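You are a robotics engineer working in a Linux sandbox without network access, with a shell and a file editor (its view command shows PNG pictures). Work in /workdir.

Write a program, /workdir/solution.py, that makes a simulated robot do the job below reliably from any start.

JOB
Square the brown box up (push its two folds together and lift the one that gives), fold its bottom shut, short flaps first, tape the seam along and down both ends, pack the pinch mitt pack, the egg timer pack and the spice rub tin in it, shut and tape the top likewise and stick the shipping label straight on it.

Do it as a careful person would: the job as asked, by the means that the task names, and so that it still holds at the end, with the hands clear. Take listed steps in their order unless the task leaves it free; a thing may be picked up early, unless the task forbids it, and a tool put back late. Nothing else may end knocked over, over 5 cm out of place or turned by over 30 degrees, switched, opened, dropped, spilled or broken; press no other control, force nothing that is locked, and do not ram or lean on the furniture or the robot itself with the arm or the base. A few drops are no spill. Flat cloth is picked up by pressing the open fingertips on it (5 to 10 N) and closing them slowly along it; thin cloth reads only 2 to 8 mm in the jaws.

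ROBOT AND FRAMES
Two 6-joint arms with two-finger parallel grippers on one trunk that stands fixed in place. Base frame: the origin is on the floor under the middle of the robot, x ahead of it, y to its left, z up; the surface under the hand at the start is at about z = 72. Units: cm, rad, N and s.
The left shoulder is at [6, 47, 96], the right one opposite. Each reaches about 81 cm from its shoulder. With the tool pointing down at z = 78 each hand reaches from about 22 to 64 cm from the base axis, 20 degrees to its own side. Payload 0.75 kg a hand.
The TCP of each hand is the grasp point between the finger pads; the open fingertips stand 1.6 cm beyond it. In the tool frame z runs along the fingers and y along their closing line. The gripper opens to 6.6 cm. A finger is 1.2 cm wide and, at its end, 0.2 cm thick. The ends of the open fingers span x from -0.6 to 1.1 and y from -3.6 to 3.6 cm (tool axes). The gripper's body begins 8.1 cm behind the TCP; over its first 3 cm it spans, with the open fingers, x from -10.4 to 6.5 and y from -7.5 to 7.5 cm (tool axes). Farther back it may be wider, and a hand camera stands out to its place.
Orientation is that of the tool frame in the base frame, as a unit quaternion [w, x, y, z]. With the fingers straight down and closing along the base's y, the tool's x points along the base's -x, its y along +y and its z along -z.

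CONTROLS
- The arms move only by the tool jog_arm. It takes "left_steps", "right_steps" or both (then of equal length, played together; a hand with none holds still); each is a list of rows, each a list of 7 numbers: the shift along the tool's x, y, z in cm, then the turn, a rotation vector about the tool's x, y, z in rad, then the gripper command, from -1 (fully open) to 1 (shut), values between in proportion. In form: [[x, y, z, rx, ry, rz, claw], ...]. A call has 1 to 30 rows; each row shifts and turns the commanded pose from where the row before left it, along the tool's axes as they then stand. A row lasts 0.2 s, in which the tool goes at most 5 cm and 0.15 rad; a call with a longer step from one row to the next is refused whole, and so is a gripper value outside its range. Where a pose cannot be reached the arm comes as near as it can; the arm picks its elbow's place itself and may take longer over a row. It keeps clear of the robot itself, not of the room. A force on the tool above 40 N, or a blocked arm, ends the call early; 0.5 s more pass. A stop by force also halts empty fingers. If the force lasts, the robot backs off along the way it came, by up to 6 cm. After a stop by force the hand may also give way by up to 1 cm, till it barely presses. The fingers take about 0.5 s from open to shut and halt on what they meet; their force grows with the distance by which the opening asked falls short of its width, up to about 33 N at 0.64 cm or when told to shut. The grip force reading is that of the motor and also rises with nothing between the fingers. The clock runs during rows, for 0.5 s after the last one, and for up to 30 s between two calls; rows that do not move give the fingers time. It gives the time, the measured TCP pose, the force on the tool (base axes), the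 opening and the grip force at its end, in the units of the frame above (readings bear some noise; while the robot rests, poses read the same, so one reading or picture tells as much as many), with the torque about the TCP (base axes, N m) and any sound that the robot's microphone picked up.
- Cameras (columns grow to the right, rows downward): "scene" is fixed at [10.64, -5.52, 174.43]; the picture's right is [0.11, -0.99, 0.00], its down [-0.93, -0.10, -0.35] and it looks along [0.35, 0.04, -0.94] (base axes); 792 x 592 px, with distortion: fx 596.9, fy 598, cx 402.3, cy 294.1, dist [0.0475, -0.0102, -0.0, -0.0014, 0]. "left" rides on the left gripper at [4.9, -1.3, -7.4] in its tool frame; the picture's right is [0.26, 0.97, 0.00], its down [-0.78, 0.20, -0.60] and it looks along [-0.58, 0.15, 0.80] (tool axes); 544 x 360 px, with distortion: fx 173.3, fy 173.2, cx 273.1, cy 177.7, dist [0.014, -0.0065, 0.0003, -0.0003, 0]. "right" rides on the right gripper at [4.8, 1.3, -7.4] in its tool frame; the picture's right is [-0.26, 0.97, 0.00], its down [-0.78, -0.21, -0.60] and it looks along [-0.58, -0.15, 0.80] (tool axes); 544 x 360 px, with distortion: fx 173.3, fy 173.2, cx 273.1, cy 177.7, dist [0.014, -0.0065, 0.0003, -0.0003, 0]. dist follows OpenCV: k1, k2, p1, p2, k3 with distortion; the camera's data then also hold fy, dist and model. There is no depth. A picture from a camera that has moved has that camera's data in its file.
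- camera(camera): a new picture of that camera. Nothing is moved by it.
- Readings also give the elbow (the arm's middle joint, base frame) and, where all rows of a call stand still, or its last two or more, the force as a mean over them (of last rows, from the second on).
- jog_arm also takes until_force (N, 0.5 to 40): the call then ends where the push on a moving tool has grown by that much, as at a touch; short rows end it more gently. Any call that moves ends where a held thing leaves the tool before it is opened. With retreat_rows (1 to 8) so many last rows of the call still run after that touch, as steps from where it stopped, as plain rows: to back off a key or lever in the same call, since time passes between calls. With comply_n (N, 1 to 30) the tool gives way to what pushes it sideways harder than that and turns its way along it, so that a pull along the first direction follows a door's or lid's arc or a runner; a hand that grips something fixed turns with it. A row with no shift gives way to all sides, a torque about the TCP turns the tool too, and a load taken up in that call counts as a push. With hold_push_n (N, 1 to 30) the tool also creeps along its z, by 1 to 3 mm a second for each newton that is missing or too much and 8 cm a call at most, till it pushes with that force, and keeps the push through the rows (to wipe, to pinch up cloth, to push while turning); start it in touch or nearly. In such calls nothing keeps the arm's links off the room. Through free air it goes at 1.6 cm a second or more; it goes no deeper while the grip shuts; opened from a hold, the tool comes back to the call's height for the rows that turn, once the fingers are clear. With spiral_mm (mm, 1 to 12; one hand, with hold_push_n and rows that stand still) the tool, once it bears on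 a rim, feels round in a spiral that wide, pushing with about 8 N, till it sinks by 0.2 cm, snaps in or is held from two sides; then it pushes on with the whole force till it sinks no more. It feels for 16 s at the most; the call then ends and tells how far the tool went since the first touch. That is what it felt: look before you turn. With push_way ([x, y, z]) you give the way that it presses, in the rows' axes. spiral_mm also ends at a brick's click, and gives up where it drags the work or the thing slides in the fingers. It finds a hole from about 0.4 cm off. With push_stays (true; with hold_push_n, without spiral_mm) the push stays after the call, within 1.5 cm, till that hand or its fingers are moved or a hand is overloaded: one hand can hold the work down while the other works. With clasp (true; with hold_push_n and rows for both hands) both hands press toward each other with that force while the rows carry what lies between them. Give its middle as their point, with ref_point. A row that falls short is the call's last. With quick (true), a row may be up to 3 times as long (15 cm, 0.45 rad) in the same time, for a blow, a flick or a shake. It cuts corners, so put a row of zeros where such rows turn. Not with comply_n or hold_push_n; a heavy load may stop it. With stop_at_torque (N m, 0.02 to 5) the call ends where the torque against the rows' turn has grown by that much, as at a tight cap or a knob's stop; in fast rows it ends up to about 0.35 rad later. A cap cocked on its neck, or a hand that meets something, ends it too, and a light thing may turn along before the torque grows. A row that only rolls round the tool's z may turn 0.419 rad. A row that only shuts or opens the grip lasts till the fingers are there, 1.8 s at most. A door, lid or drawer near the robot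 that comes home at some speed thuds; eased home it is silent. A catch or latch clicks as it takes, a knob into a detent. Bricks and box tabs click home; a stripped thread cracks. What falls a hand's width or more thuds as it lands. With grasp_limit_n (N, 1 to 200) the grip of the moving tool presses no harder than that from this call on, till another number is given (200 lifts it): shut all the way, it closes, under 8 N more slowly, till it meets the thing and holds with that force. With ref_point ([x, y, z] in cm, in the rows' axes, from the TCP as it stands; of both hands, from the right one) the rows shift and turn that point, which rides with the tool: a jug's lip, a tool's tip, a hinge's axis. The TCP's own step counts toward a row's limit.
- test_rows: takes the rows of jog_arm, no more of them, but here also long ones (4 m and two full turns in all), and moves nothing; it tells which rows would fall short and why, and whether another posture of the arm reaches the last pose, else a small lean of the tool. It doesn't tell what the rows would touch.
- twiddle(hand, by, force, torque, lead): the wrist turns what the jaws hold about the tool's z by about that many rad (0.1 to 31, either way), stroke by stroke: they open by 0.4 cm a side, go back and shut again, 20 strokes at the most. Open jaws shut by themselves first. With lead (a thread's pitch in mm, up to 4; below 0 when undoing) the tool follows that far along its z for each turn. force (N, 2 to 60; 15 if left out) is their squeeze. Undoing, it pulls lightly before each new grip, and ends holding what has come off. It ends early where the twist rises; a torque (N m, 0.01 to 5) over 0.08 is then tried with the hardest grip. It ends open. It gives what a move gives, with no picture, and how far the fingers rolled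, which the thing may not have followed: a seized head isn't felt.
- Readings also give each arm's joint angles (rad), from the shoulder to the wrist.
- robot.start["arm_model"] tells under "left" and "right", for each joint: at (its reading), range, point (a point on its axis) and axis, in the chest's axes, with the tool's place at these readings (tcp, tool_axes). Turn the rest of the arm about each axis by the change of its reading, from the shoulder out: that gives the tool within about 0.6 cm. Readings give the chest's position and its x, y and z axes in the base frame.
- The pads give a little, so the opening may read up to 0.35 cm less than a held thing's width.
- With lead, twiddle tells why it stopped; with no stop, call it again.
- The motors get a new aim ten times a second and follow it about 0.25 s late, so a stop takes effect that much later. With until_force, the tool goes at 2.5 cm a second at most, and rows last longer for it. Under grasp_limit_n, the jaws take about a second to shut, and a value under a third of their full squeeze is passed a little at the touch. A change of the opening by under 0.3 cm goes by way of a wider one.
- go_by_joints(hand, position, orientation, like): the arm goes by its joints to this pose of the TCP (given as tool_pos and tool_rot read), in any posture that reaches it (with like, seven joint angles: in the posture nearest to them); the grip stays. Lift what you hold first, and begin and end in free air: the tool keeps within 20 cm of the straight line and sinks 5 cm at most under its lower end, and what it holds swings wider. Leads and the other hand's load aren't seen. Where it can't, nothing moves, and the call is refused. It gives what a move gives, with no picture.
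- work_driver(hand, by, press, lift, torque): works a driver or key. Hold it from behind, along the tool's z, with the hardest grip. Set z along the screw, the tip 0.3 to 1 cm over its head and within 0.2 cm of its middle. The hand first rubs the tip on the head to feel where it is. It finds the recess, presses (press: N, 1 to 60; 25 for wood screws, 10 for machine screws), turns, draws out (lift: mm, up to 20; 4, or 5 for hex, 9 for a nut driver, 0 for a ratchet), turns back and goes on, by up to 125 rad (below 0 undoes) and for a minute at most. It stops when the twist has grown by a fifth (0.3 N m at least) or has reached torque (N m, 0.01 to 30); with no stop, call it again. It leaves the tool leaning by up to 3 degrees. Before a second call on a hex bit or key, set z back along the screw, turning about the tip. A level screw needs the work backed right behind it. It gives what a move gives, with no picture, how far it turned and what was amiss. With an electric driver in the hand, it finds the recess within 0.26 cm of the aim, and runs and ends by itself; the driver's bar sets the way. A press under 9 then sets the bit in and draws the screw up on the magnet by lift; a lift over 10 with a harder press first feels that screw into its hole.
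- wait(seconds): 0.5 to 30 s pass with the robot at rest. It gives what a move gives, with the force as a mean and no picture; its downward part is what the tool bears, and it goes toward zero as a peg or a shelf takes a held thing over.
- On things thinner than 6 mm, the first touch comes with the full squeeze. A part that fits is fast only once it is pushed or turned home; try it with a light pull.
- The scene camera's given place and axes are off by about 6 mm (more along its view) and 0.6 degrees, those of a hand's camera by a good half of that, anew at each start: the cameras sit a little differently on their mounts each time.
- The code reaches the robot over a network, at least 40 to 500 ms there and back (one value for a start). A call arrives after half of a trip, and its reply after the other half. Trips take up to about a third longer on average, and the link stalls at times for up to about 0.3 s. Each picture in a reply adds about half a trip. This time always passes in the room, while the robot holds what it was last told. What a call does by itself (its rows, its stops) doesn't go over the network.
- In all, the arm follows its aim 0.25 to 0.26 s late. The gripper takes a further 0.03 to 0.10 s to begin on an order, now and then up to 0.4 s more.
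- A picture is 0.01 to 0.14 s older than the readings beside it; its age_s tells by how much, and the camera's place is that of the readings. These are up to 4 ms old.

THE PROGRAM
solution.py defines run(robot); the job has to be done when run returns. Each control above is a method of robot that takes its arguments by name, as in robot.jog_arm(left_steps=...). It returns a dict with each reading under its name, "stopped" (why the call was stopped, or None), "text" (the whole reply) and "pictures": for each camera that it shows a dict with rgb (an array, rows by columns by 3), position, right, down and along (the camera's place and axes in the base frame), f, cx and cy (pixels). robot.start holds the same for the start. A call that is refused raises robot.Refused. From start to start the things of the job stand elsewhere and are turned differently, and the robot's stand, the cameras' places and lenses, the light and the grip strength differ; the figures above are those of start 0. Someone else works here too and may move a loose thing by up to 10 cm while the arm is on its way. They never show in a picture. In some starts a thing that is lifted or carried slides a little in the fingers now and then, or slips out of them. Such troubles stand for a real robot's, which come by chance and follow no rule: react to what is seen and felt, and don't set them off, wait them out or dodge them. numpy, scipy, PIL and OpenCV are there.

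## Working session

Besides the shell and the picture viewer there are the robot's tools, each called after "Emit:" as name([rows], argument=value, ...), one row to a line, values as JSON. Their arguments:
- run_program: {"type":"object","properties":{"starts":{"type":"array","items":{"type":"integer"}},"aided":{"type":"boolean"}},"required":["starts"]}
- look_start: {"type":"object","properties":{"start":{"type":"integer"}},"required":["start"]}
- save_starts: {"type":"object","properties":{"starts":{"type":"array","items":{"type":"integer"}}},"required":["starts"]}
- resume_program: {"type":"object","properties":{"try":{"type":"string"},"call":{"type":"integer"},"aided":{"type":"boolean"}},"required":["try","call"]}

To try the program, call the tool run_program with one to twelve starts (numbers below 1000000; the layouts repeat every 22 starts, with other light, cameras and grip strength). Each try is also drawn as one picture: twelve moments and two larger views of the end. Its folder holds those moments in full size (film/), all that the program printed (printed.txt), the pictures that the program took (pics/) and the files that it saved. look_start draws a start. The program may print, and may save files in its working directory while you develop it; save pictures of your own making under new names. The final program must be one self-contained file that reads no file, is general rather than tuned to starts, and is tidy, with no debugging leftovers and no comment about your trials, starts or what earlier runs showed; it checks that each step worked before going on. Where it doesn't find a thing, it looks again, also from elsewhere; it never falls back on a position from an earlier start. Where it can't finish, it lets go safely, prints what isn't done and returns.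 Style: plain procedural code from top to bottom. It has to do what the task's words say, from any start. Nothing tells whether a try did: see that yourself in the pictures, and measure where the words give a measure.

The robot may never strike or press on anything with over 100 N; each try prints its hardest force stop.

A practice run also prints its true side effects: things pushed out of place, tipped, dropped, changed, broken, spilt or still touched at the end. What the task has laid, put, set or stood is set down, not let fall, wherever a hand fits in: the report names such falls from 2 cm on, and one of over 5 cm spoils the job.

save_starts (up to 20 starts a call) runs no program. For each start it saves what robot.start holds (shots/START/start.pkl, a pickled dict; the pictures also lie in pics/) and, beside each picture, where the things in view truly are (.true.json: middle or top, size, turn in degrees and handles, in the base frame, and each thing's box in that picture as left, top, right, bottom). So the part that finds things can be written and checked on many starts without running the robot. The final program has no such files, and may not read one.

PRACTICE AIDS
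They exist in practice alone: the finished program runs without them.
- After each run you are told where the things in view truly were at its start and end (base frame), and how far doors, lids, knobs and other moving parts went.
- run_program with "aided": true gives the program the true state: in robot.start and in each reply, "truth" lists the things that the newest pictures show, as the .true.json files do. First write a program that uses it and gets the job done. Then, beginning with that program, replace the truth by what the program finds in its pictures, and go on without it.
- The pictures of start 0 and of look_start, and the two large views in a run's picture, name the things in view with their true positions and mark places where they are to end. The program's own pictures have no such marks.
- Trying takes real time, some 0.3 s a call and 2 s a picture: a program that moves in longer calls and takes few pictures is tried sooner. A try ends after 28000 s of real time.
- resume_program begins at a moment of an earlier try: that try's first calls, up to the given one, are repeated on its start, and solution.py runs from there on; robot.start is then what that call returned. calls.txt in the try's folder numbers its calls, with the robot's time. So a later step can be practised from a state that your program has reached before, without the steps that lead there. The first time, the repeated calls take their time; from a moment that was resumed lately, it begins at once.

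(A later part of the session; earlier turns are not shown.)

```bash
cd /workdir && python3 - <<'EOF'
import glob,re
for f in sorted(glob.glob('runs/08[3-6]_start*/log.txt')+glob.glob('runs/09[23]_start*/log.txt')):
    t=open(f).read()
    for blk in t.split('gun slip')[1:]:
        blk=re.split(r'# taped|TROUBLE',blk)[0]
        ev=re.findall(r"(heard: [^']*)'\]\n(?:.*\n)??\[([-\d. ]+)\] \[\d+\] roller .* T \S+ (\S+)",blk)
        g=[float(x) for x in re.findall(r'roller .* T \S+ (\S+)',blk)]
        sn=[(' '.join(s.split()),gp) for h,s,gp in ev if 'snap' in h]
        if g and ([s for s,_ in sn]!=['13.6 -5.5 34 -3'] or max(g)-g[0]>0.2): print(f[5:17],g[0],max(g),sn,blk[:46].strip())
EOF
cat /tmp/mc.txt | cut -c1-700
```

```text
083_start28/ 1.36 1.39 [('13.6 -5.5 34. -3.', '1.37')] [0.22 0.27 0.65] [ 0.96  1.79 -0.4 ] 0.7 ERR
083_start28/ 1.4 1.47 [('13.6 -5.5 50. -6.2 -1.', '1.47'), ('13.6 -5.5 34. -3.', '1.47')] [0.27 0.08 0.63] [-0.21  2.1  -0.43] 0.62 ERR
083_start29/ 1.41 1.46 [('13.6 -5.5 34. -3.', '1.45')] [ 0.16 -0.06  0.26] [-0.65  1.8   1.14] 0.52
083_start29/ 1.43 1.51 [('-13.6 -0.8 17. 6.2 2.', '1.5'), ('13.6 -5.5 50. -6.2 -1.', '1.45'), ('13.6 -5.5 34. -3.', '1.45')] [-0.02 -0.09  0.51] [-0.38  2.31  0.42] 0.47
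083_start31/ 1.41 1.53 [('13.6 -5.5 34. -3.', '1.53')] [ 0.05 -0.29  0.19] [ 0.75  1.73 -0.22] 0.52
083_start34/ 1.4 1.43 [('13.6 -5.5 34. -3.', '1.43')] [0.79 0.29 0.08] [-0.28  0.73 -0.27] 0.6 ERR
083_start34/ 1.37 1.67 [] [0.37 0.61 0.26] [ 0.3   1.19 -1.87] 0.62 ERR
083_start34/ 1.35 1.4 [('13.6 -5.5 50. -6.2 -1.', '1.39'), ('13.6 -5.5 34. -3.', '1.4')] [0.31 0.38 0.09] [-0.1   0.32 -0.54] 0.55 ERR
083_start36/ 1.39 1.41 [('13.6 -5.5 34. -3.', '1.39')] [-0.14  0.07  0.37] [ 1.6   1.49 -0.08] 0.8 E
083_start38/ 1.32 1.35 [('13.6 -5.5 34. -3.', '1.35')] [0.11 0.5  0.2 ] [0.17 1.06 0.3 ] 0.51 ERR [-
083_start38/ 1.33 1.33 [('-13.6 -0.8 17. 6.2 2.', '1.31'), ('13.6 -5.5 50. -6.2 -1.', '1.29'), ('13.6 -5.5 34. -3.', '1.29')] [0.83 0.48 0.47] [0.06 1.07 0.1 ] 0.59 ERR [-
083_start42/ 1.38 1.4 [('13.6 -5.5 34. -3.', '1.38')] [ 0.36 -0.37  0.17] [-1.15  0.46 -0.03] 0.66
084_start110 1.45 1.67 [('13.6 -5.5 34. -3.', '1.67')] [0.35 0.18 0.12] [ 0.05  0.27 -0.64] 0.61 ERR
084_start110 1.45 1.73 [('13.6 -5.5 50. -6.2 -1.', '1.73'), ('13.6 -5.5 34. -3.', '1.73')] [-0.11  0.21  0.22] [ 0.33  1.21 -1.58] 0.72
084_start111 1.2 1.29 [('13.6 -5.5 34. -3.', '1.27')] [1.23 0.31 0.29] [ 0.29 -0.41 -0.21] 0.71 ERR
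084_start112 1.34 1.39 [('13.6 -5.5 34. -3.', '1.38')] [1.31 0.26 0.3 ] [-0.5  -0.43  1.03] 0.66 ERR
084_start112 1.3 1.45 [('13.6 -5.5 50. -6.2 -1.', '1.31'), ('13.6 -5.5 34. -3.', '1.31')] [1.3  0.78 0.33] [-0.39  1.69  1.66] 0.52 ERR
084_start114 1.35 1.38 [('13.6 -5.5 34. -3.', '1.35')] [0.74 0.   0.53] [-0.19  1.13  0.06] 0.61 ERR
084_start31/ 1.43 1.51 [('13.6 -5.5 34. -3.', '1.45')] [ 0.45 -0.08  0.23] [ 0.05  1.21 -0.29] 0.51
084_start36/ 1.31 1.34 [('13.6 -5.5 34. -3.', '1.29')] [-0.17  0.29  0.48] [ 2.24  1.21 -0.04] 0.71
084_start36/ 1.32 1.33 [('13.6 -5.5 34. -3.', '1.33')] [-0.13  0.19  0.55] [-0.42  2.38 -0.72] 0.71
084_start36/ 1.35 1.4 [('13.6 -5.5 50. -6.2 -1.', '1.34'), ('13.6 -5.5 34. -3.', '1.36')] [0.22 0.14 0.31] [0.26 1.71 0.13] 0.75 ERR [-
084_start40/ 1.34 1.38 [('13.6 -5.5 34. -3.', '1.38')] [1.33 0.56 0.15] [ 0.08  0.79 -0.48] 0.61 ERR
084_start40/ 1.34 1.4 [('13.6 -5.5 50. -6.2 -1.', '1.32'), ('13.6 -5.5 34. -3.', '1.32')] [1.1  0.41 0.07] [-0.1   0.83  0.01] 0.7 ERR
084_start42/ 1.43 1.43 [] [-0.08 -0.28  0.32] [ 0.33 -5.37 -0.55] 0.59
084_start42/ 1.45 1.48 [('13.6 -5.5 34. -3.', '1.48')] [-0.72 -0.47  0.27] [ 1.79 -4.32 -0.33] 0.63
084_start42/ 1.39 1.41 [('13.6 -5.5 34. -3.', '1.4')] [-0.6  -0.35  0.38] [-1.18 -0.42 -0.88] 0.58
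085_start45/ 1.35 1.37 [('13.6 -5.5 34. -3.', '1.36')] [0.48 0.1  0.38] [-0.51  0.87  0.59] 0.76 ERR
085_start45/ 1.39 1.4 [('13.6 -5.5 50. -6.2 -1.', '1.4'), ('13.6 -5.5 34. -3.', '1.4')] [0.78 0.09 0.46] [-0.38  0.5   0.53] 0.71 ERR
085_start48/ 1.37 1.39 [('13.6 -5.5 34. -3.', '1.37')] [-0.8   0.29  0.49] [ 0.58  2.72 -0.34] 0.62
085_start48/ 1.35 1.42 [('13.6 -5.5 50. -6.2 -1.', '1.36'), ('13.6 -5.5 34. -3.', '1.36')] [0.89 0.21 0.49] [0.02 0.3  0.18] 0.55 ERR [0
085_start49/ 1.45 1.5 [('13.6 -5.5 34. -3.', '1.5')] [ 0.47 -0.66  0.27] [-0.65  0.64  0.08] 0.56
085_start49/ 1.38 1.39 [] [0.73 0.17 0.45] [-0.79  1.18 -0.2 ] 0.58 ERR
085_start49/ 1.31 1.44 [('-13.6 -0.8 17. 6.2 2.', '1.43'), ('13.6 -5.5 34. -3.', '1.44')] [ 1.3  -0.19  0.21] [0.21 2.78 0.6 ] 0.61 ERR
085_start52/ 1.36 1.39 [('13.6 -5.5 34. -3.', '1.37')] [1.36 0.32 0.43] [-0.26  0.68  0.29] 0.65 ERR
085_start52/ 1.3 1.35 [('13.6 -5.5 50. -6.2 -1.', '1.29'), ('13.6 -5.5 34. -3.', '1.34')] [1.17 0.39 0.28] [0.98 0.55 0.21] 0.49 ERR [
085_start53/ 1.42 1.42 [('13.6 -5.5 34. -3.', '1.4')] [0.15 0.27 0.18] [-0.32  1.95 -0.5 ] 0.54 ERR
085_start53/ 1.41 1.48 [('13.6 -5.5 50. -6.2 -1.', '1.48'), ('13.6 -5.5 34. -3.', '1.48')] [-1.01  0.08  0.42] [ 0.51  1.75 -0.71] 0.51
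085_start55/ 1.25 1.34 [('13.6 -5.5 34. -3.', '1.25')] [1.2  0.22 0.33] [-0.3  -0.03  1.04] 0.59 ERR
085_start55/ 1.3 1.38 [('13.6 -5.5 50. -6.2 -1.', '1.37'), ('13.6 -5.5 34. -3.', '1.38')] [1.16 0.5  0.37] [-1.09  1.   -0.53] 0.51 ERR
085_start59/ 1.32 1.41 [('13.6 -5.5 34. -3.', '1.41')] [0.88 0.55 0.43] [ 0.33  1.03 -0.34] 0.48 ERR
085_start59/ 1.35 1.4 [('13.6 -5.5 50. -6.2 -1.', '1.4'), ('13.6 -5.5 34. -3.', '1.39')] [0.21 0.45 0.29] [ 0.7   1.79 -0.46] 0.55 ERR
085_start63/ 1.39 1.44 [('13.6 -5.5 34. -3.', '1.44')] [1.02 0.28 0.36] [-0.1   1.91 -0.86] 0.56 ERR
085_start63/ 1.34 1.39 [('13.6 -5.5 50. -6.2 -1.', '1.39'), ('13.6 -5.5 34. -3.', '1.39')] [0.28 0.61 0.37] [-0.02  2.27 -1.19] 0.56 ERR
085_start64/ 1.32 1.41 [('13.6 -5.5 34. -3.', '1.36')] [-0.04 -0.35  0.43] [0.18 0.84 0.95] 0.63 ERR
085_start64/ 1.38 1.5 [('13.6 -5.5 34. -3.', '1.46')] [ 0.14 -0.37  0.34] [-0.28  0.14  0.67] 0.52
085_start65/ 1.32 1.37 [('13.6 -5.5 34. -3.', '1.33')] [0.95 0.56 0.15] [ 0.48 -0.04  0.11] 0.62 ERR
085_start65/ 1.36 1.36 [('-13.6 -0.8 17. 6.2 2.', '1.35'), ('-2. 1.2 17. 0.5 -10.', '1.3')] [-0.63  0.71  0.28] [ 0.24  5.51 -0.6 ] 0.54
085_start65/ 1.39 1.39 [('13.6 -5.5 50. -6.2 -1.', '1.34'), ('13.6 -5.5 34. -3.', '1.33')] [-0.42  0.68  0.2 ] [ 0.91  5.19 -0.87] 0.55
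086_start66/ 1.46 1.48 [('13.6 -5.5 34. -3.', '1.46')] [ 0.38 -0.13  0.33] [ 0.64  0.4  -0.26] 0.55
086_start66/ 1.45 1.51 [('13.6 -5.5 50. -6.2 -1.', '1.51'), ('13.6 -5.5 34. -3.', '1.51')] [ 0.68 -0.13  0.42] [ 0.64 -0.34 -0.07] 0.57
086_start68/ 1.31 1.32 [('13.6 -5.5 34. -3.', '1.32')] [-0.7   0.2   0.21] [-0.02  0.14  1.24] 0.67
086_start68/ 1.32 1.82 [('-13.6 -0.8 17. 6.2 2.', '1.32')] [-1.07  0.69  0.17] [ 1.52 10.94 -0.23] 0.62
086_start68/ 1.34 1.36 [('13.6 -5.5 50. -6.2 -1.', '1.36'), ('13.6 -5.5 34. -3.', '1.36')] [-0.91  0.54  0.24] [-0.64  2.29  0.82] 0.52
086_start69/ 1.35 1.41 [('13.6 -5.5 34. -3.', '1.4')] [ 0.17 -0.5   0.47] [ 0.39 -0.16  0.2 ] 0.7 E
086_start69/ 1.39 1.47 [('13.6 -5.5 50. -6.2 -1.', '1.39'), ('13.6 -5.5 34. -3.', '1.39')] [ 0.49 -0.29  0.69] [-0.11  0.38 -0.05] 0.68
086_start71/ 1.28 1.37 [('13.6 -5.5 34. -3.', '1.34')] [1.19 0.18 0.36] [ 0.16  1.01 -0.1 ] 0.6 ERR
086_start71/ 1.36 1.44 [('13.6 -5.5 50. -6.2 -1.', '1.4'), ('13.6 -5.5 34. -3.', '1.4')] [0.75 0.04 0.35] [0.07 0.62 0.4 ] 0.51 ERR [0
086_start72/ 1.39 1.47 [('13.6 -5.5 34. -3.', '1.4')] [ 0.58 -0.06  0.29] [0.33 1.61 0.26] 0.68 ERR
086_start72/ 1.41 1.49 [('13.6 -5.5 50. -6.2 -1.', '1.43'), ('13.6 -5.5 34. -3.', '1.49')] [ 0.51 -0.17  0.35] [-0.11  1.52 -0.4 ] 0.64
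086_start73/ 1.36 1.38 [('13.6 -5.5 34. -3.', '1.34')] [0.06 0.34 0.26] [0.1  0.23 0.05] 0.58 ERR [
086_start73/ 1.3 1.37 [('13.6 -5.5 50. -6.2 -1.', '1.35'), ('13.6 -5.5 34. -3.', '1.35')] [0.51 0.55 0.3 ] [ 0.14  0.62 -0.17] 0.58 ERR
086_start76/ 1.41 1.47 [('13.6 -5.5 34. -3.', '1.4')] [0.91 0.13 0.01] [-1.02  1.22 -1.  ] 0.54 ERR
086_start76/ 1.41 1.49 [('13.6 -5.5 50. -6.2 -1.', '1.49'), ('13.6 -5.5 34. -3.', '1.49')] [0.73 0.04 0.09] [-1.01  1.72 -0.37] 0.49 ERR
086_start78/ 1.22 2.48 [('7. 1.2 23. 0.5 -10.', '2.35')] [-1.1   1.44 -0.06] [ 0.31  2.37 -0.9 ] 0.6 E
086_start78/ 1.28 1.52 [('13.6 -5.5 34. -3.', '1.52')] [0.38 0.92 0.16] [-0.39 -0.15  0.25] 0.74 ERR
086_start78/ 1.28 1.48 [('13.6 -5.5 50. -6.2 -1.', '1.48'), ('13.6 -5.5 34. -3.', '1.48')] [0.28 1.2  0.23] [-1.07 -0.78 -0.24] 0.6 ERR
086_start79/ 1.47 1.47 [('13.6 -5.5 34. -3.', '1.4')] [-0.39 -0.22  0.8 ] [ 1.27  8.81 -0.55] 0.65
086_start79/ 1.42 1.53 [('13.6 -5.5 50. -6.2 -1.', '1.45'), ('13.6 -5.5 34. -3.', '1.45')] [ 0.29 -0.2   0.66] [ 0.45  0.7  -0.22] 0.54
086_start83/ 1.31 1.42 [('13.6 -5.5 34. -3.', '1.42')] [-0.05  0.82  0.31] [ 0.23  4.98 -1.  ] 0.59
086_start83/ 1.24 1.99 [] [0.21 1.48 0.12] [-0.14 -0.59 -1.  ] 0.69 ERR
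086_start86/ 1.4 1.45 [('13.6 -5.5 34. -3.', '1.45')] [ 0.09 -0.53 -0.17] [ 0.03  0.2  -0.13] 0.62
086_start86/ 1.37 1.45 [('13.6 -5.5 50. -6.2 -1.', '1.45'), ('13.6 -5.5 34. -3.', '1.45')] [-0.34  0.05  0.09] [-0.64  2.85 -1.12] 0.59
092_start100 1.33 1.36 [('13.6 -5.5 34. -3.', '1.36')] [ 0.38  0.58 -0.01] [ 1.03 -0.72 -0.35] 0.73
092_start100 1.28 1.35 [('13.6 -5.5 50. -6.2 -1.', '1.34'), ('13.6 -5.5 34. -3.', '1.35')] [-0.18  1.32  0.03] [-0.15  2.54 -1.19] 0.58
092_start101 1.45 1.47 [('13.6 -5.5 34. -3.', '1.45')] [ 0.35 -0.01  0.19] [ 0.89  0.9  -0.64] 0.65
092_start101 1.47 1.51 [('13.6 -5.5 50. -6.2 -1.', '1.5'), ('13.6 -5.5 34. -3.', '1.5')] [-0.14 -0.    0.34] [ 0.88  1.26 -1.34] 0.67
092_start102 1.36 1.41 [('-2. 1.2 17. 0.5 -10.', '1.36'), ('13.6 -5.5 34. -3.', '1.41')] [-0.08  0.19  0.29] [0.82 1.33 0.57] 0.64 ERR
092_start102 1.31 1.33 [('13.6 -5.5 34. -3.', '1.31')] [0.32 0.22 0.42] [0.19 1.31 0.37] 0.6 ERR [ 0
092_start102 1.31 1.42 [('13.6 -5.5 50. -6.2 -1.', '1.36'), ('13.6 -5.5 34. -3.', '1.36')] [-0.04  0.15  0.45] [0.22 1.07 0.75] 0.67 ERR
092_start103 1.21 1.7 [('13.6 -5.5 50. -6.2 -1.', '1.7')] [0.4  0.89 0.38] [ 0.56 -1.91  0.12] 0.57 ERR
092_start103 1.32 1.86 [] [0.78 0.48 0.5 ] [0.59 0.27 0.31] 0.62 ERR [-
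092_start103 1.33 1.9 [('13.6 -1.5 50. -6.2', '1.9')] [-0.09  0.3   0.27] [ 0.43 -1.15  0.35] 0.79
092_start103 1.36 1.88 [] [0.51 0.01 0.45] [ 1.23  0.21 -0.12] 0.67 ERR
092_start105 1.36 1.4 [('13.6 -5.5 34. -3.', '1.4')] [-0.32  0.03  0.28] [ 2.23  2.02 -0.05] 0.75
092_start105 1.41 1.49 [('13.6 -5.5 50. -6.2 -1.', '1.46'), ('13.6 -5.5 34. -3.', '1.47')] [-0.36  0.11  0.26] [-0.39  2.43 -1.01] 0.67
092_start108 1.31 1.39 [('13.6 -5.5 34. -3.', '1.37')] [1.37 0.01 0.41] [0.17 0.97 0.16] 0.55 ERR [
092_start108 1.36 1.39 [('13.6 -5.5 50. -6.2 -1.', '1.36'), ('13.6 -5.5 34. -3.', '1.35')] [-0.18  0.08  0.55] [ 0.86  1.38 -0.36] 0.6 E
092_start109 1.42 1.44 [('13.6 -5.5 34. -3.', '1.44')] [0.89 0.63 0.14] [-0.13  2.06 -0.05] 0.53 ERR
092_start109 1.43 1.44 [('13.6 -5.5 50. -6.2 -1.', '1.42'), ('13.6 -5.5 34. -3.', '1.43')] [-0.17  0.55  0.26] [ 0.43  2.58 -0.68] 0.49
092_start90/ 1.41 1.48 [('13.6 -5.5 34. -3.', '1.48')] [-0.63 -0.06  0.26] [-0.11  2.28  0.34] 0.63
092_start90/ 1.48 1.48 [] [-0.33 -0.02  0.28] [-0.23  0.59  0.89] 0.58
092_start90/ 1.41 1.47 [('13.6 -5.5 34. -3.', '1.4')] [0.09 0.08 0.41] [0.17 0.81 1.69] 0.66 ERR [
092_start91/ 1.32 1.64 [('18. 5. 20.', '1.33')] [0.74 0.16 0.38] [1.25 0.18 0.28] 0.73 ERR [
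092_start91/ 1.33 1.48 [('13.6 -5.5 50. -6.2 -1.', '1.43'), ('13.6 -5.5 34. -3.', '1.42')] [ 0.19 -0.03  0.61] [ 0.43  2.18 -0.48] 0.74
092_start92/ 1.45 1.49 [('13.6 -5.5 34. -3.', '1.49')] [-0.25  0.28  0.17] [0.24 1.44 0.79] 0.63 ERR
092_start92/ 1.48 1.56 [('13.6 -5.5 50. -6.2 -1.', '1.5'), ('13.6 -5.5 34. -3.', '1.5')] [0.02 0.19 0.17] [0.14 1.14 0.41] 0.65 ERR [-
092_start93/ 1.44 1.49 [('13.6 -5.5 34. -3.', '1.49')] [0.85 0.21 0.02] [-0.73  4.69 -1.11] 0.53 ERR
092_start93/ 1.41 1.44 [('13.6 -5.5 50. -6.2 -1.', '1.44'), ('13.6 -5.5 34. -3.', '1.44')] [0.46 0.07 0.11] [-0.58  1.78 -1.44] 0.62 ERR
093_start103 1.29 1.65 [('13.6 -5.5 50. -6.2 -1.', '1.63'), ('13.6 -5.5 34. -3.', '1.63')] [0.13 0.63 0.47] [0.32 0.57 0.37] 0.63 ERR [-
0  ;;  ;;  ;;  ;;  ;; 
1  ;;  ;;  ;;  ;;  ;; 
2  ;;  ;;  ;;  ;;  ;; 
3  ;;  ;;  ;;  ;;  ;; 
4  ;;  ;;  ;;  ;;  ;; 
5  ;;  ;;  ;;  ;;  ;; 
6  ;;  ;;  ;;  ;;  ;; 
7  ;;  ;;  ;;  ;;  ;; 
8  ;;  ;;  ;;  ;;  ;; 
9  ;;  ;;  ;;  ;;  ;; 
10  ;;  ;;  ;;  ;;  ;; 
11  ;;  ;;  ;;  ;;  ;; 
12  ;;  ;;  ;;  ;;  ;; 
13  ;;  ;;  ;;  ;;  ;; 
14  ;;  ;;  ;;  ;;  ;; 
15  ;;  ;;  ;;  ;;  ;; 
16  ;;  ;;  ;;  ;;  ;; 
17  ;;  ;;  ;;  ;;  ;; 
18  ;;  ;;  ;;  ;;  ;; 
19  ;;  ;;  ;;  ;;  ;; 
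20  ;;  ;;  ;;  ;;  ;; 15:P0.8(40.5,-17,3) r1.0 r1.0 l0.3 ! the left hand cannot follow its way @ ['draw_tape', 'press_down']
21  ;;  ;;  ;;  ;;  ;; 
```

```bash
cd /workdir && wc -l src/* && cat src/60_gun.py
```

```text
   154 src/10_geo.py
   250 src/20_move.py
   162 src/25_plan.py
   318 src/30_see.py
   176 src/35_things.py
    77 src/37_boxsee.py
    83 src/40_flat.py
    61 src/45_survey.py
   242 src/50_square.py
   300 src/55_box.py
   331 src/60_gun.py
   148 src/65_pack.py
    95 src/70_label.py
    83 src/90_run.py
  2480 total


# ---------------------------------------------------------------- the tape gun
# A grip is the tool's pose in the gun's axes.

GUN_TO_TOOL = frame(-UP, V(0, 1, 0))
SHALLOW, DEEP = at_tip(V(-5.5, -1.7, -2.45), GUN_TO_TOOL), (V(-5.8, -1.7, -3.9), GUN_TO_TOOL)
GUN = np.vstack([circle(ROLLER, 1.2)[::2] + UP * w for w in (-2.9, 2.6)] + [circle(ROLL, 5.5) + UP * w for w in (-2.5, 2.5)]
                + [[(u, v, w) for v in (-2.8, -0.6) for u, w in ((-4, -2.9), (-15.3, -1.5), (-15.3, 1.5))]])


def gun_tool(roller, G, grip):
    """The tool pose that puts the held gun's roller at a point, with the gun's axes G."""
    return roller + G @ (grip[0] - ROLLER), G @ grip[1]


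def carry_gun(grip):
    S['gun grip'] = grip
    S['held']['right'] = (GUN - grip[0]) @ grip[1]
    S['weight']['right'] = (V(3, -0.5, 0) - grip[0]) @ grip[1], UP * 4.0


def upright(heading, lean):
    """The gun's axes when it stands on its roller and leans toward a level heading (rad), the way it is drawn."""
    way = rz(heading)[:, 0]
    u, w = -UP * cosd(lean) - way * sind(lean), np.cross(UP, way)
    return np.column_stack([u, np.cross(w, u), w])


def roll_over(place, grip):
    """Tool poses that come down to the lying gun, roll it up with its head resting on the table, and lift it upright.

    Also returns the joint angles to begin from.
    """
    G0, foot = standing(place)
    p = foot + G0 @ ((grip[0] + V(0, 0.2, 0)) * V(1, 1, 0))
    solid = np.vstack([GUN - grip[0], (hand_points('right', 1.5) + V(0, 0, 0.45)) @ grip[1].T])

    def way(swing):
        tools = []
        for angle in range(0, 91, 10):
            heading = place[2] + np.radians(swing) * angle / 90
            G = rz(heading) @ turn((1, 0, 0), angle) @ turn((0, 0, 1), -np.interp(angle, (45, 90), (0, 20)))
            tools.append((p - UP * (solid @ G.T)[:, 2].min() - G0[:, 1] * 3 * angle / 90, G @ grip[1]))
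        lifted = tools[-1][0] + UP * 17 + G0[:, 0] * 6, upright(heading + np.pi, 20) @ grip[1]
        return from_above(tools[0], 7) + tools[1:] + [lifted, shifted(lifted, V(-2, 8, 8))]

    swing, q = choose('right', way, (0, -12, -24, -36, -48), ['gun', 'table'], 1.5)
    return way(swing), q


def take_gun():
    """Grips the gun's handle where it lies and rolls it upright."""
    def above(place):
        note_gun(place)
        return roll_over(place, SHALLOW)[1], 5.0

    seen = look_for('tape gun', 'right', find_gun, S['gun'], 12, distance=24)
    place = hover_over('tape gun', 'right', above, find_gun, seen)
    if not S['goes'] and np.hypot(*(place - S['gun place'])[:2]) > 4:
        S['gun place'] = place
    way = roll_over(place, SHALLOW)[0][1:]
    move(right=shifted(way[0], UP * 3), step=1.5)
    settle('right')
    check_unmoved('tape gun', gun_shape, RED, place, ['right'], -1)
    move(right=way[0], step=1)
    settle('right')
    set_grip('right', 0)
    show('gun', ['right'])
    check_grip('right', 'tape gun', 1.2, 2.8)
    del S['room']['gun']
    move(right=way[1:-2], step=1, twist=0.08)
    carry_gun(SHALLOW)
    S['put back']['right'] = lay_gun
    move(right=way[-2:], step=1.5, twist=0.1)
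    check_grip('right', 'tape gun', 1.2, 2.8)


def deepen_grip():
    """The left hand holds the gun while the right takes it deeper in its fingers, where it cannot twist."""
    G, roller = upright(np.pi, 10), V(36, -10, 99)
    travel('right', gun_tool(roller, G, S['gun grip']))
    settle('right')
    grasp = roller + G @ (V(-12.1, -1.7, 0) - ROLLER), frame(G[:, 2], -G[:, 1])
    shallow, deep = gun_tool(roller, G, SHALLOW), gun_tool(roller, G, DEEP)
    travel('left', shifted(grasp, -G[:, 2] * 8), 5.0)
    settle('left')
    state('before handover', 'left')
    check_grip('right', 'tape gun', 1.2, 2.8)
    move(left=grasp, step=1.2)
    set_grip('left', 0)
    show('both')
    check_grip('left', 'tape gun', 1.2, 2.8)
    del S['weight']['right']
    set_grip('right', 3.6)
    move(right=[shifted(shallow, -G[:, 0] * 0.7), shifted(deep, -G[:, 0] * 0.3), deep], step=0.5, rest=2, until_force=40)
    show('in')
    went_in = np.linalg.norm(pose('right')[0] - deep[0]) < 0.9
    if not went_in:
        move(right=shallow, step=0.5, until_force=40)
    set_grip('right', 0)
    carry_gun(DEEP if went_in else SHALLOW)
    set_grip('left', 5)
    move(left=shifted(grasp, -G[:, 2] * 12), step=2)
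    show('deep')
    check_grip('right', 'tape gun', 0.7, 2.4 * went_in)


def lay_gun():
    """Lays the gun down on its side where it belongs."""
    way = roll_over(S['gun place'], S['gun grip'])[0][:0:-1]
    travel('right', ease('right', way)[1])
    move(right=[way[1], shifted(way[2], UP * 3)], step=1.5, twist=0.1)
    touch('right', -UP * 2.5, 22, 0.5)
    heights = np.linspace(aim('right')[0][2] - way[2][0][2] - 0.2, 0.3, len(way) - 4)
    note('   gun down', heights[0])
    move(right=[shifted(tool, UP * height) for tool, height in zip(way[3:-1], heights)] + way[-1:], step=1, twist=0.08)
    show('laid', ['right'])
    forget_load('right')
    set_grip('right', 2.6)
    set_grip('right', 5)
    move(right=shifted(way[-1], UP * 9), step=1.5)
    note_gun(S['gun place'])
    note_gun(look_for('tape gun', 'right', find_gun, S['gun'], 12, distance=24))


# ---------------------------------------------------------------- taping
# A stop of the roller is how much nearer than the box's middle it is, how far above the top, and the gun's lean.

def roller_pose(place, top, near, height, lean):
    middle, along, _ = box_axes(place)
    return middle - along * near + UP * (top + height), upright(place[2] + np.pi, lean)


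def taping_ease(place, top):
    """How easily the right arm draws the gun over a box at this place, and from which joint angles."""
    stops = ((-4, 9, 15), (-15.5, 4, 17), (-15.7, -4.8, 17), (-12.3, 1.6, 17), (11.5, 1.2, 30), (13.6, -5.5, 50), (17, -5, 30), (18, 5, 20))
    poses, blocks = [roller_pose(place, top, *stop) for stop in stops], room(['box', 'gun', 'table'])
    score, q = ease('right', [gun_tool(*one, DEEP) for one in poses], blocks, 1.5)
    return min(score, 0.4 + clearance(np.vstack([roller + (GUN - ROLLER) @ G.T for roller, G in poses]), blocks) / 3), q


def taping_place(rim):
    def ease_at(place):
        return min(fold_ease(place, rim, False), taping_ease(place, rim)[0] + 0.3)

    return best_place(V(39.5, -14, np.radians(3)), (38.5, 39.5, 40.5), np.arange(-20, -10, 1.5), (0, 3, 6), ease_at)


def pinning_ways(place, top):
    """Two ways for the open left hand: down astride the near part of the seam, and from there over to the left flap."""
    middle, along, across = box_axes(place)

    def ways(style):
        first, second, dip = style

        def tool(near, left, height, angle, lean=50):
            back = -along * cosd(angle) + across * sind(angle)
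            return at_tip(middle - along * near + across * left + UP * (top + height), frame(leaning(-back, lean), np.cross(back, UP)))

        return ([tool(6, 0, height, first) for height in (8, 2.5, 0)],
                [tool(6, 0, 4, first), tool(6, 9, 4, first, dip), tool(3, 11, 4, 60, dip), tool(0, 5.8, 3, second), tool(0, 5.8, 0, second)])

    styles = [(first, second, dip) for dip in (30, 50) for second in (90, 100, 80) for first in (25, 18, 33)]
    style, q = choose('left', lambda style: sum(ways(style), []), styles, ['box'], 6.6)
    return (q, *ways(style))


def press_down(hand, tool, newtons):
    """Presses the fingertips down with a force, on a surface that is about where this pose has them."""
    for _ in range(2):
        move(**{hand: pressing(hand, tool, tool[0] + tool[1][:, 2] * 1.6, -UP * newtons)}, step=0.5, rest=2)
        lower = tool[0][2] - pose(hand)[0][2]
        note('     press', hand, round(-lower, 2), force(hand).round())
        if lower < 0.25:
            return
        tool = shifted(tool, -UP * min(lower, 1))


def line_gun_up(top):
    """Holds the gun over the seam, and measures with the left camera how it sits in the hand."""
    travel('right', taping_ease(S['box'], top)[1])
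    settle('right')
    p, R = pose('right')

    def placed(slip):
        G = R @ DEEP[1].T @ rot(slip[3:])
        return G, p - G @ (DEEP[0] - slip[[0, 2, 1]])

    def shape(slip):
        stand = placed(slip)
        return joined(outline([(TAPE_ROLL, *stand), (TAPE_END, *stand)]), outline([(HANDLE, *stand)], [(TAPE_ROLL, *stand)]))

    G, middle = placed(np.zeros(6))
    cams = [watch('left', middle + G @ V(6, -2, 0), 19, np.degrees(S['box'][2]) + heading, (15, 30, 0)) for heading in (175, 150)]
    slip, match = refined(cams, shape, lambda cam: np.maximum(ORANGE(cam), RED(cam)), np.zeros(6), (1, 1, 0.3, 0.02, 0.08, 0.02), 1.5)
    G, middle = placed(slip)
    note('   gun slip', slip[:3], np.degrees(slip[3:]), round(match, 2), 'ERR', 'red tape gun' in H['truth'] and (middle - H['truth']['red tape gun']['centre']) @ G)
    if match < 0.35:
        raise Trouble('the tape gun does not sit in the hand as it should')
    carry_gun(((p - middle) @ G, G.T @ R))


def draw_tape(place, top):
    """Draws the tape up the far end, along the seam and down the near end, and cuts it there."""
    middle, along, across = box_axes(place)
    off = np.zeros(2)  # how much nearer and higher than expected the roller meets the box
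    start = -4.1 if S['stance'] == 'upright' else -4.8  # on the upright box, just above the end of the bottom's tape

    def roller_at(near, height, lean, toward=0.0, upward=0.0):
        point, G = roller_pose(place, top, near + off[0], height + off[1], lean)
        return pressing('right', gun_tool(point, G, S['gun grip']), point, -along * toward + UP * upward)

    def roller():
        p, R = pose('right')
        return p + R @ S['gun grip'][1].T @ (ROLLER - S['gun grip'][0])

    def nearness():
        return (middle - roller()) @ along

    def twist():
        return V(*S['reading']['right_wrist_torque']) @ across

    def draw(*stops, step=0.5, rest=1):
        """Returns how far above the top the roller has got."""
        move(right=[roller_at(*stop) for stop in stops], step=step, twist=0.06, rest=rest)
        note(str(V(*stops[-1])), '[%d] roller a %.2f z %.2f y %.2f' % (H['n'], (middle - roller()) @ along, roller()[2] - TABLE - top, (roller() - middle) @ across), 'F', force('right').round(), 'T %.2f' % twist(), gap('right'), off)
        return roller()[2] - TABLE - top - off[1]

    def press_on_wall(*stop):
        """The twist on the wrist tells how hard the roller presses; where it pries the fingers apart, that has to do."""
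        free, shut, lever, inward = twist(), gap('right'), (pose('right')[0] - roller())[2] / 100, np.sign(stop[3])
        for _ in range(4):
            draw(stop, rest=3)
            missing = (stop[3] + (twist() - free) / lever) * inward
            note('     missing %.1f' % missing)
            if missing < 1.2 or gap('right') > shut + 0.15:
                return
            if (nearness() - stop[0]) * inward > 2.2:
                break
            off[0] += inward * missing / 2.6
        raise Trouble('the box slides away from the tape gun')

    draw((-13, 8, 17), (-15.5, 4, 17), (-15.7, 1, 17), step=2)
    q, astride, aside = pinning_ways(place, top)
    travel('left', q, 6.6)
    check_box_unmoved()
    settle('left')
    move(left=astride[1], step=0.7)
    press_down('left', astride[2], 20)
    draw((-15.7, start, 17), step=1)
    settle('right')
    S['heard'] = ''
    press_on_wall(-13.6, start, 17, 6.2)
    late = np.clip(nearness() + 12.9, 0, 1.5)
    lag = -0.8 - draw((-13.6, -0.8, 17, 6.2, 2))
    note('     stretch far end')
    if 'rip' not in S['heard']:
        raise Trouble('no tape came off the roll on the far end')
    corner = [(-13.4, 0.2 + lag, 17, 5, 2), (-12.9, 1.0 + lag, 17, 3.5, 2), (-12.3, 1.6 + lag, 17, 1.5, 2), (-11.5, 1.6 + lag, 17, 0.5)]
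    for off[:] in late + V(0, 0.6, 1.2):
        draw(*corner)
        height, corner = draw((-11.5, 1.2, 17, 0.5, -10), rest=2), corner[-2:]
        if nearness() > -11.95 + late:
            break
    else:
        raise Trouble('the tape gun does not get round the far edge')
    off[1] += np.clip(height - 1.2, -1.5, 1.2)
    draw((-11.5, 1.2, 17, 0.5, -10), (-2, 1.2, 17, 0.5, -10))
    off[0] = 0
    move(left=aside[:-1], grips={'left': 3.0}, step=2)
    settle('left')
    press_down('left', aside[-1], 21)
    off[1] += np.clip(draw((7, 1.2, 23, 0.5, -10)) - 1.2, -0.6, 0.6)
    draw((10.5, 1.2, 25, 0.5, -10), (11.3, 1.2, 30, 0.5, -7))
    note('     stretch seam')
    draw((12.8, 0.9, 40, 0, -3), (14, -0.3, 50), rest=0)
    while draw((14.4, -1.5, 50), rest=2) > -0.7:
        off[0] += 0.7
        if off[0] > 3:
            raise Trouble('the tape gun does not get round the near edge')
    press_on_wall(13.6, -1.5, 50, -6.2)
    draw((13.6, -5.5, 50, -6.2, -1))
    note('     stretch near end')
    draw((13.6, -5.5, 34, -3))
    draw((17, -5, 30), (18, 5, 20), step=1)
    move(left=shifted(aim('left'), across * 8 + UP * 10), step=2)


def tape_contrast(cam, top):
    """How well the tape stands out from the card beside it, at points down the near wall and along the seam."""
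    place = refined([cam], box_shape(S['stance']), CARD, S['box'], (0.3, 0.3, 0.02, 0.02, 0.01, 0.01, 0.01, 0.01))[0]
    middle, along, across = box_axes(place)
    stretches = [(-along * LONG - UP * down, -along) for down in np.arange(1.2, 4.9, 0.3)]
    line, normals = np.swapaxes(stretches + [(along * out, UP) for out in range(-11, 12)], 0, 1)
    line = line + middle + UP * top
    pixels = project(cam, line[:, None] + across * V(-1.1, -0.7, 0.7, 1.1, -4.4, -3.8, 3.8, 4.4)[:, None])
    colour = np.log(sample(cam['soft'], pixels) + 8)
    seen = (sample(cam['free'], pixels).min(1) > 0.5) & (((cam['position'] - line) * normals).sum(1) > 3)
    differs = np.linalg.norm(colour[:, :4].mean(1) - colour[:, 4:].mean(1), axis=1) * seen
    note('   tape', H['n'], (place - S['box'])[:3], *[' '.join('%d' % (100 * x) for x in part[::2]) + ' |' for part in np.split(differs, [13])])
    return differs


def seam_is_taped(top):
    """Tells whether the flaps stay shut and the tape shows along the seam and down the near end."""
    if find_box(*[(box_numbers(S['box'], 90, long), S['stance']) for long in (90, 50)]):
        return False
    middle, along, _ = box_axes(S['box'])
    shows = 0
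    for near, distance, heading, rise in ((LONG, 11, 195, 48), (2, 16, 200, 70), (LONG, 11, 230, 45), (0, 16, 260, 55)):
        cam = watch('right', middle - along * near + UP * top, distance, np.degrees(S['box'][2]) + heading, (rise, rise + 10), [-1])
        shows = np.maximum(shows, tape_contrast(cam, top))
        if shows.min() > 0.16:
            return True
    return False


def tape_seam():
    top = RIMS[S['stance']] + 0.12
    if S['goes'] and seam_is_taped(top):
        return
    bring_box(taping_place(RIMS[S['stance']]), 2.5, 6)
    take_gun()
    deepen_grip()
    line_gun_up(top)
    draw_tape(S['box'][:3], top)
    th('taped')
    lay_gun()
    if not seam_is_taped(top):
        raise Trouble('the tape has not stuck all the way')
```

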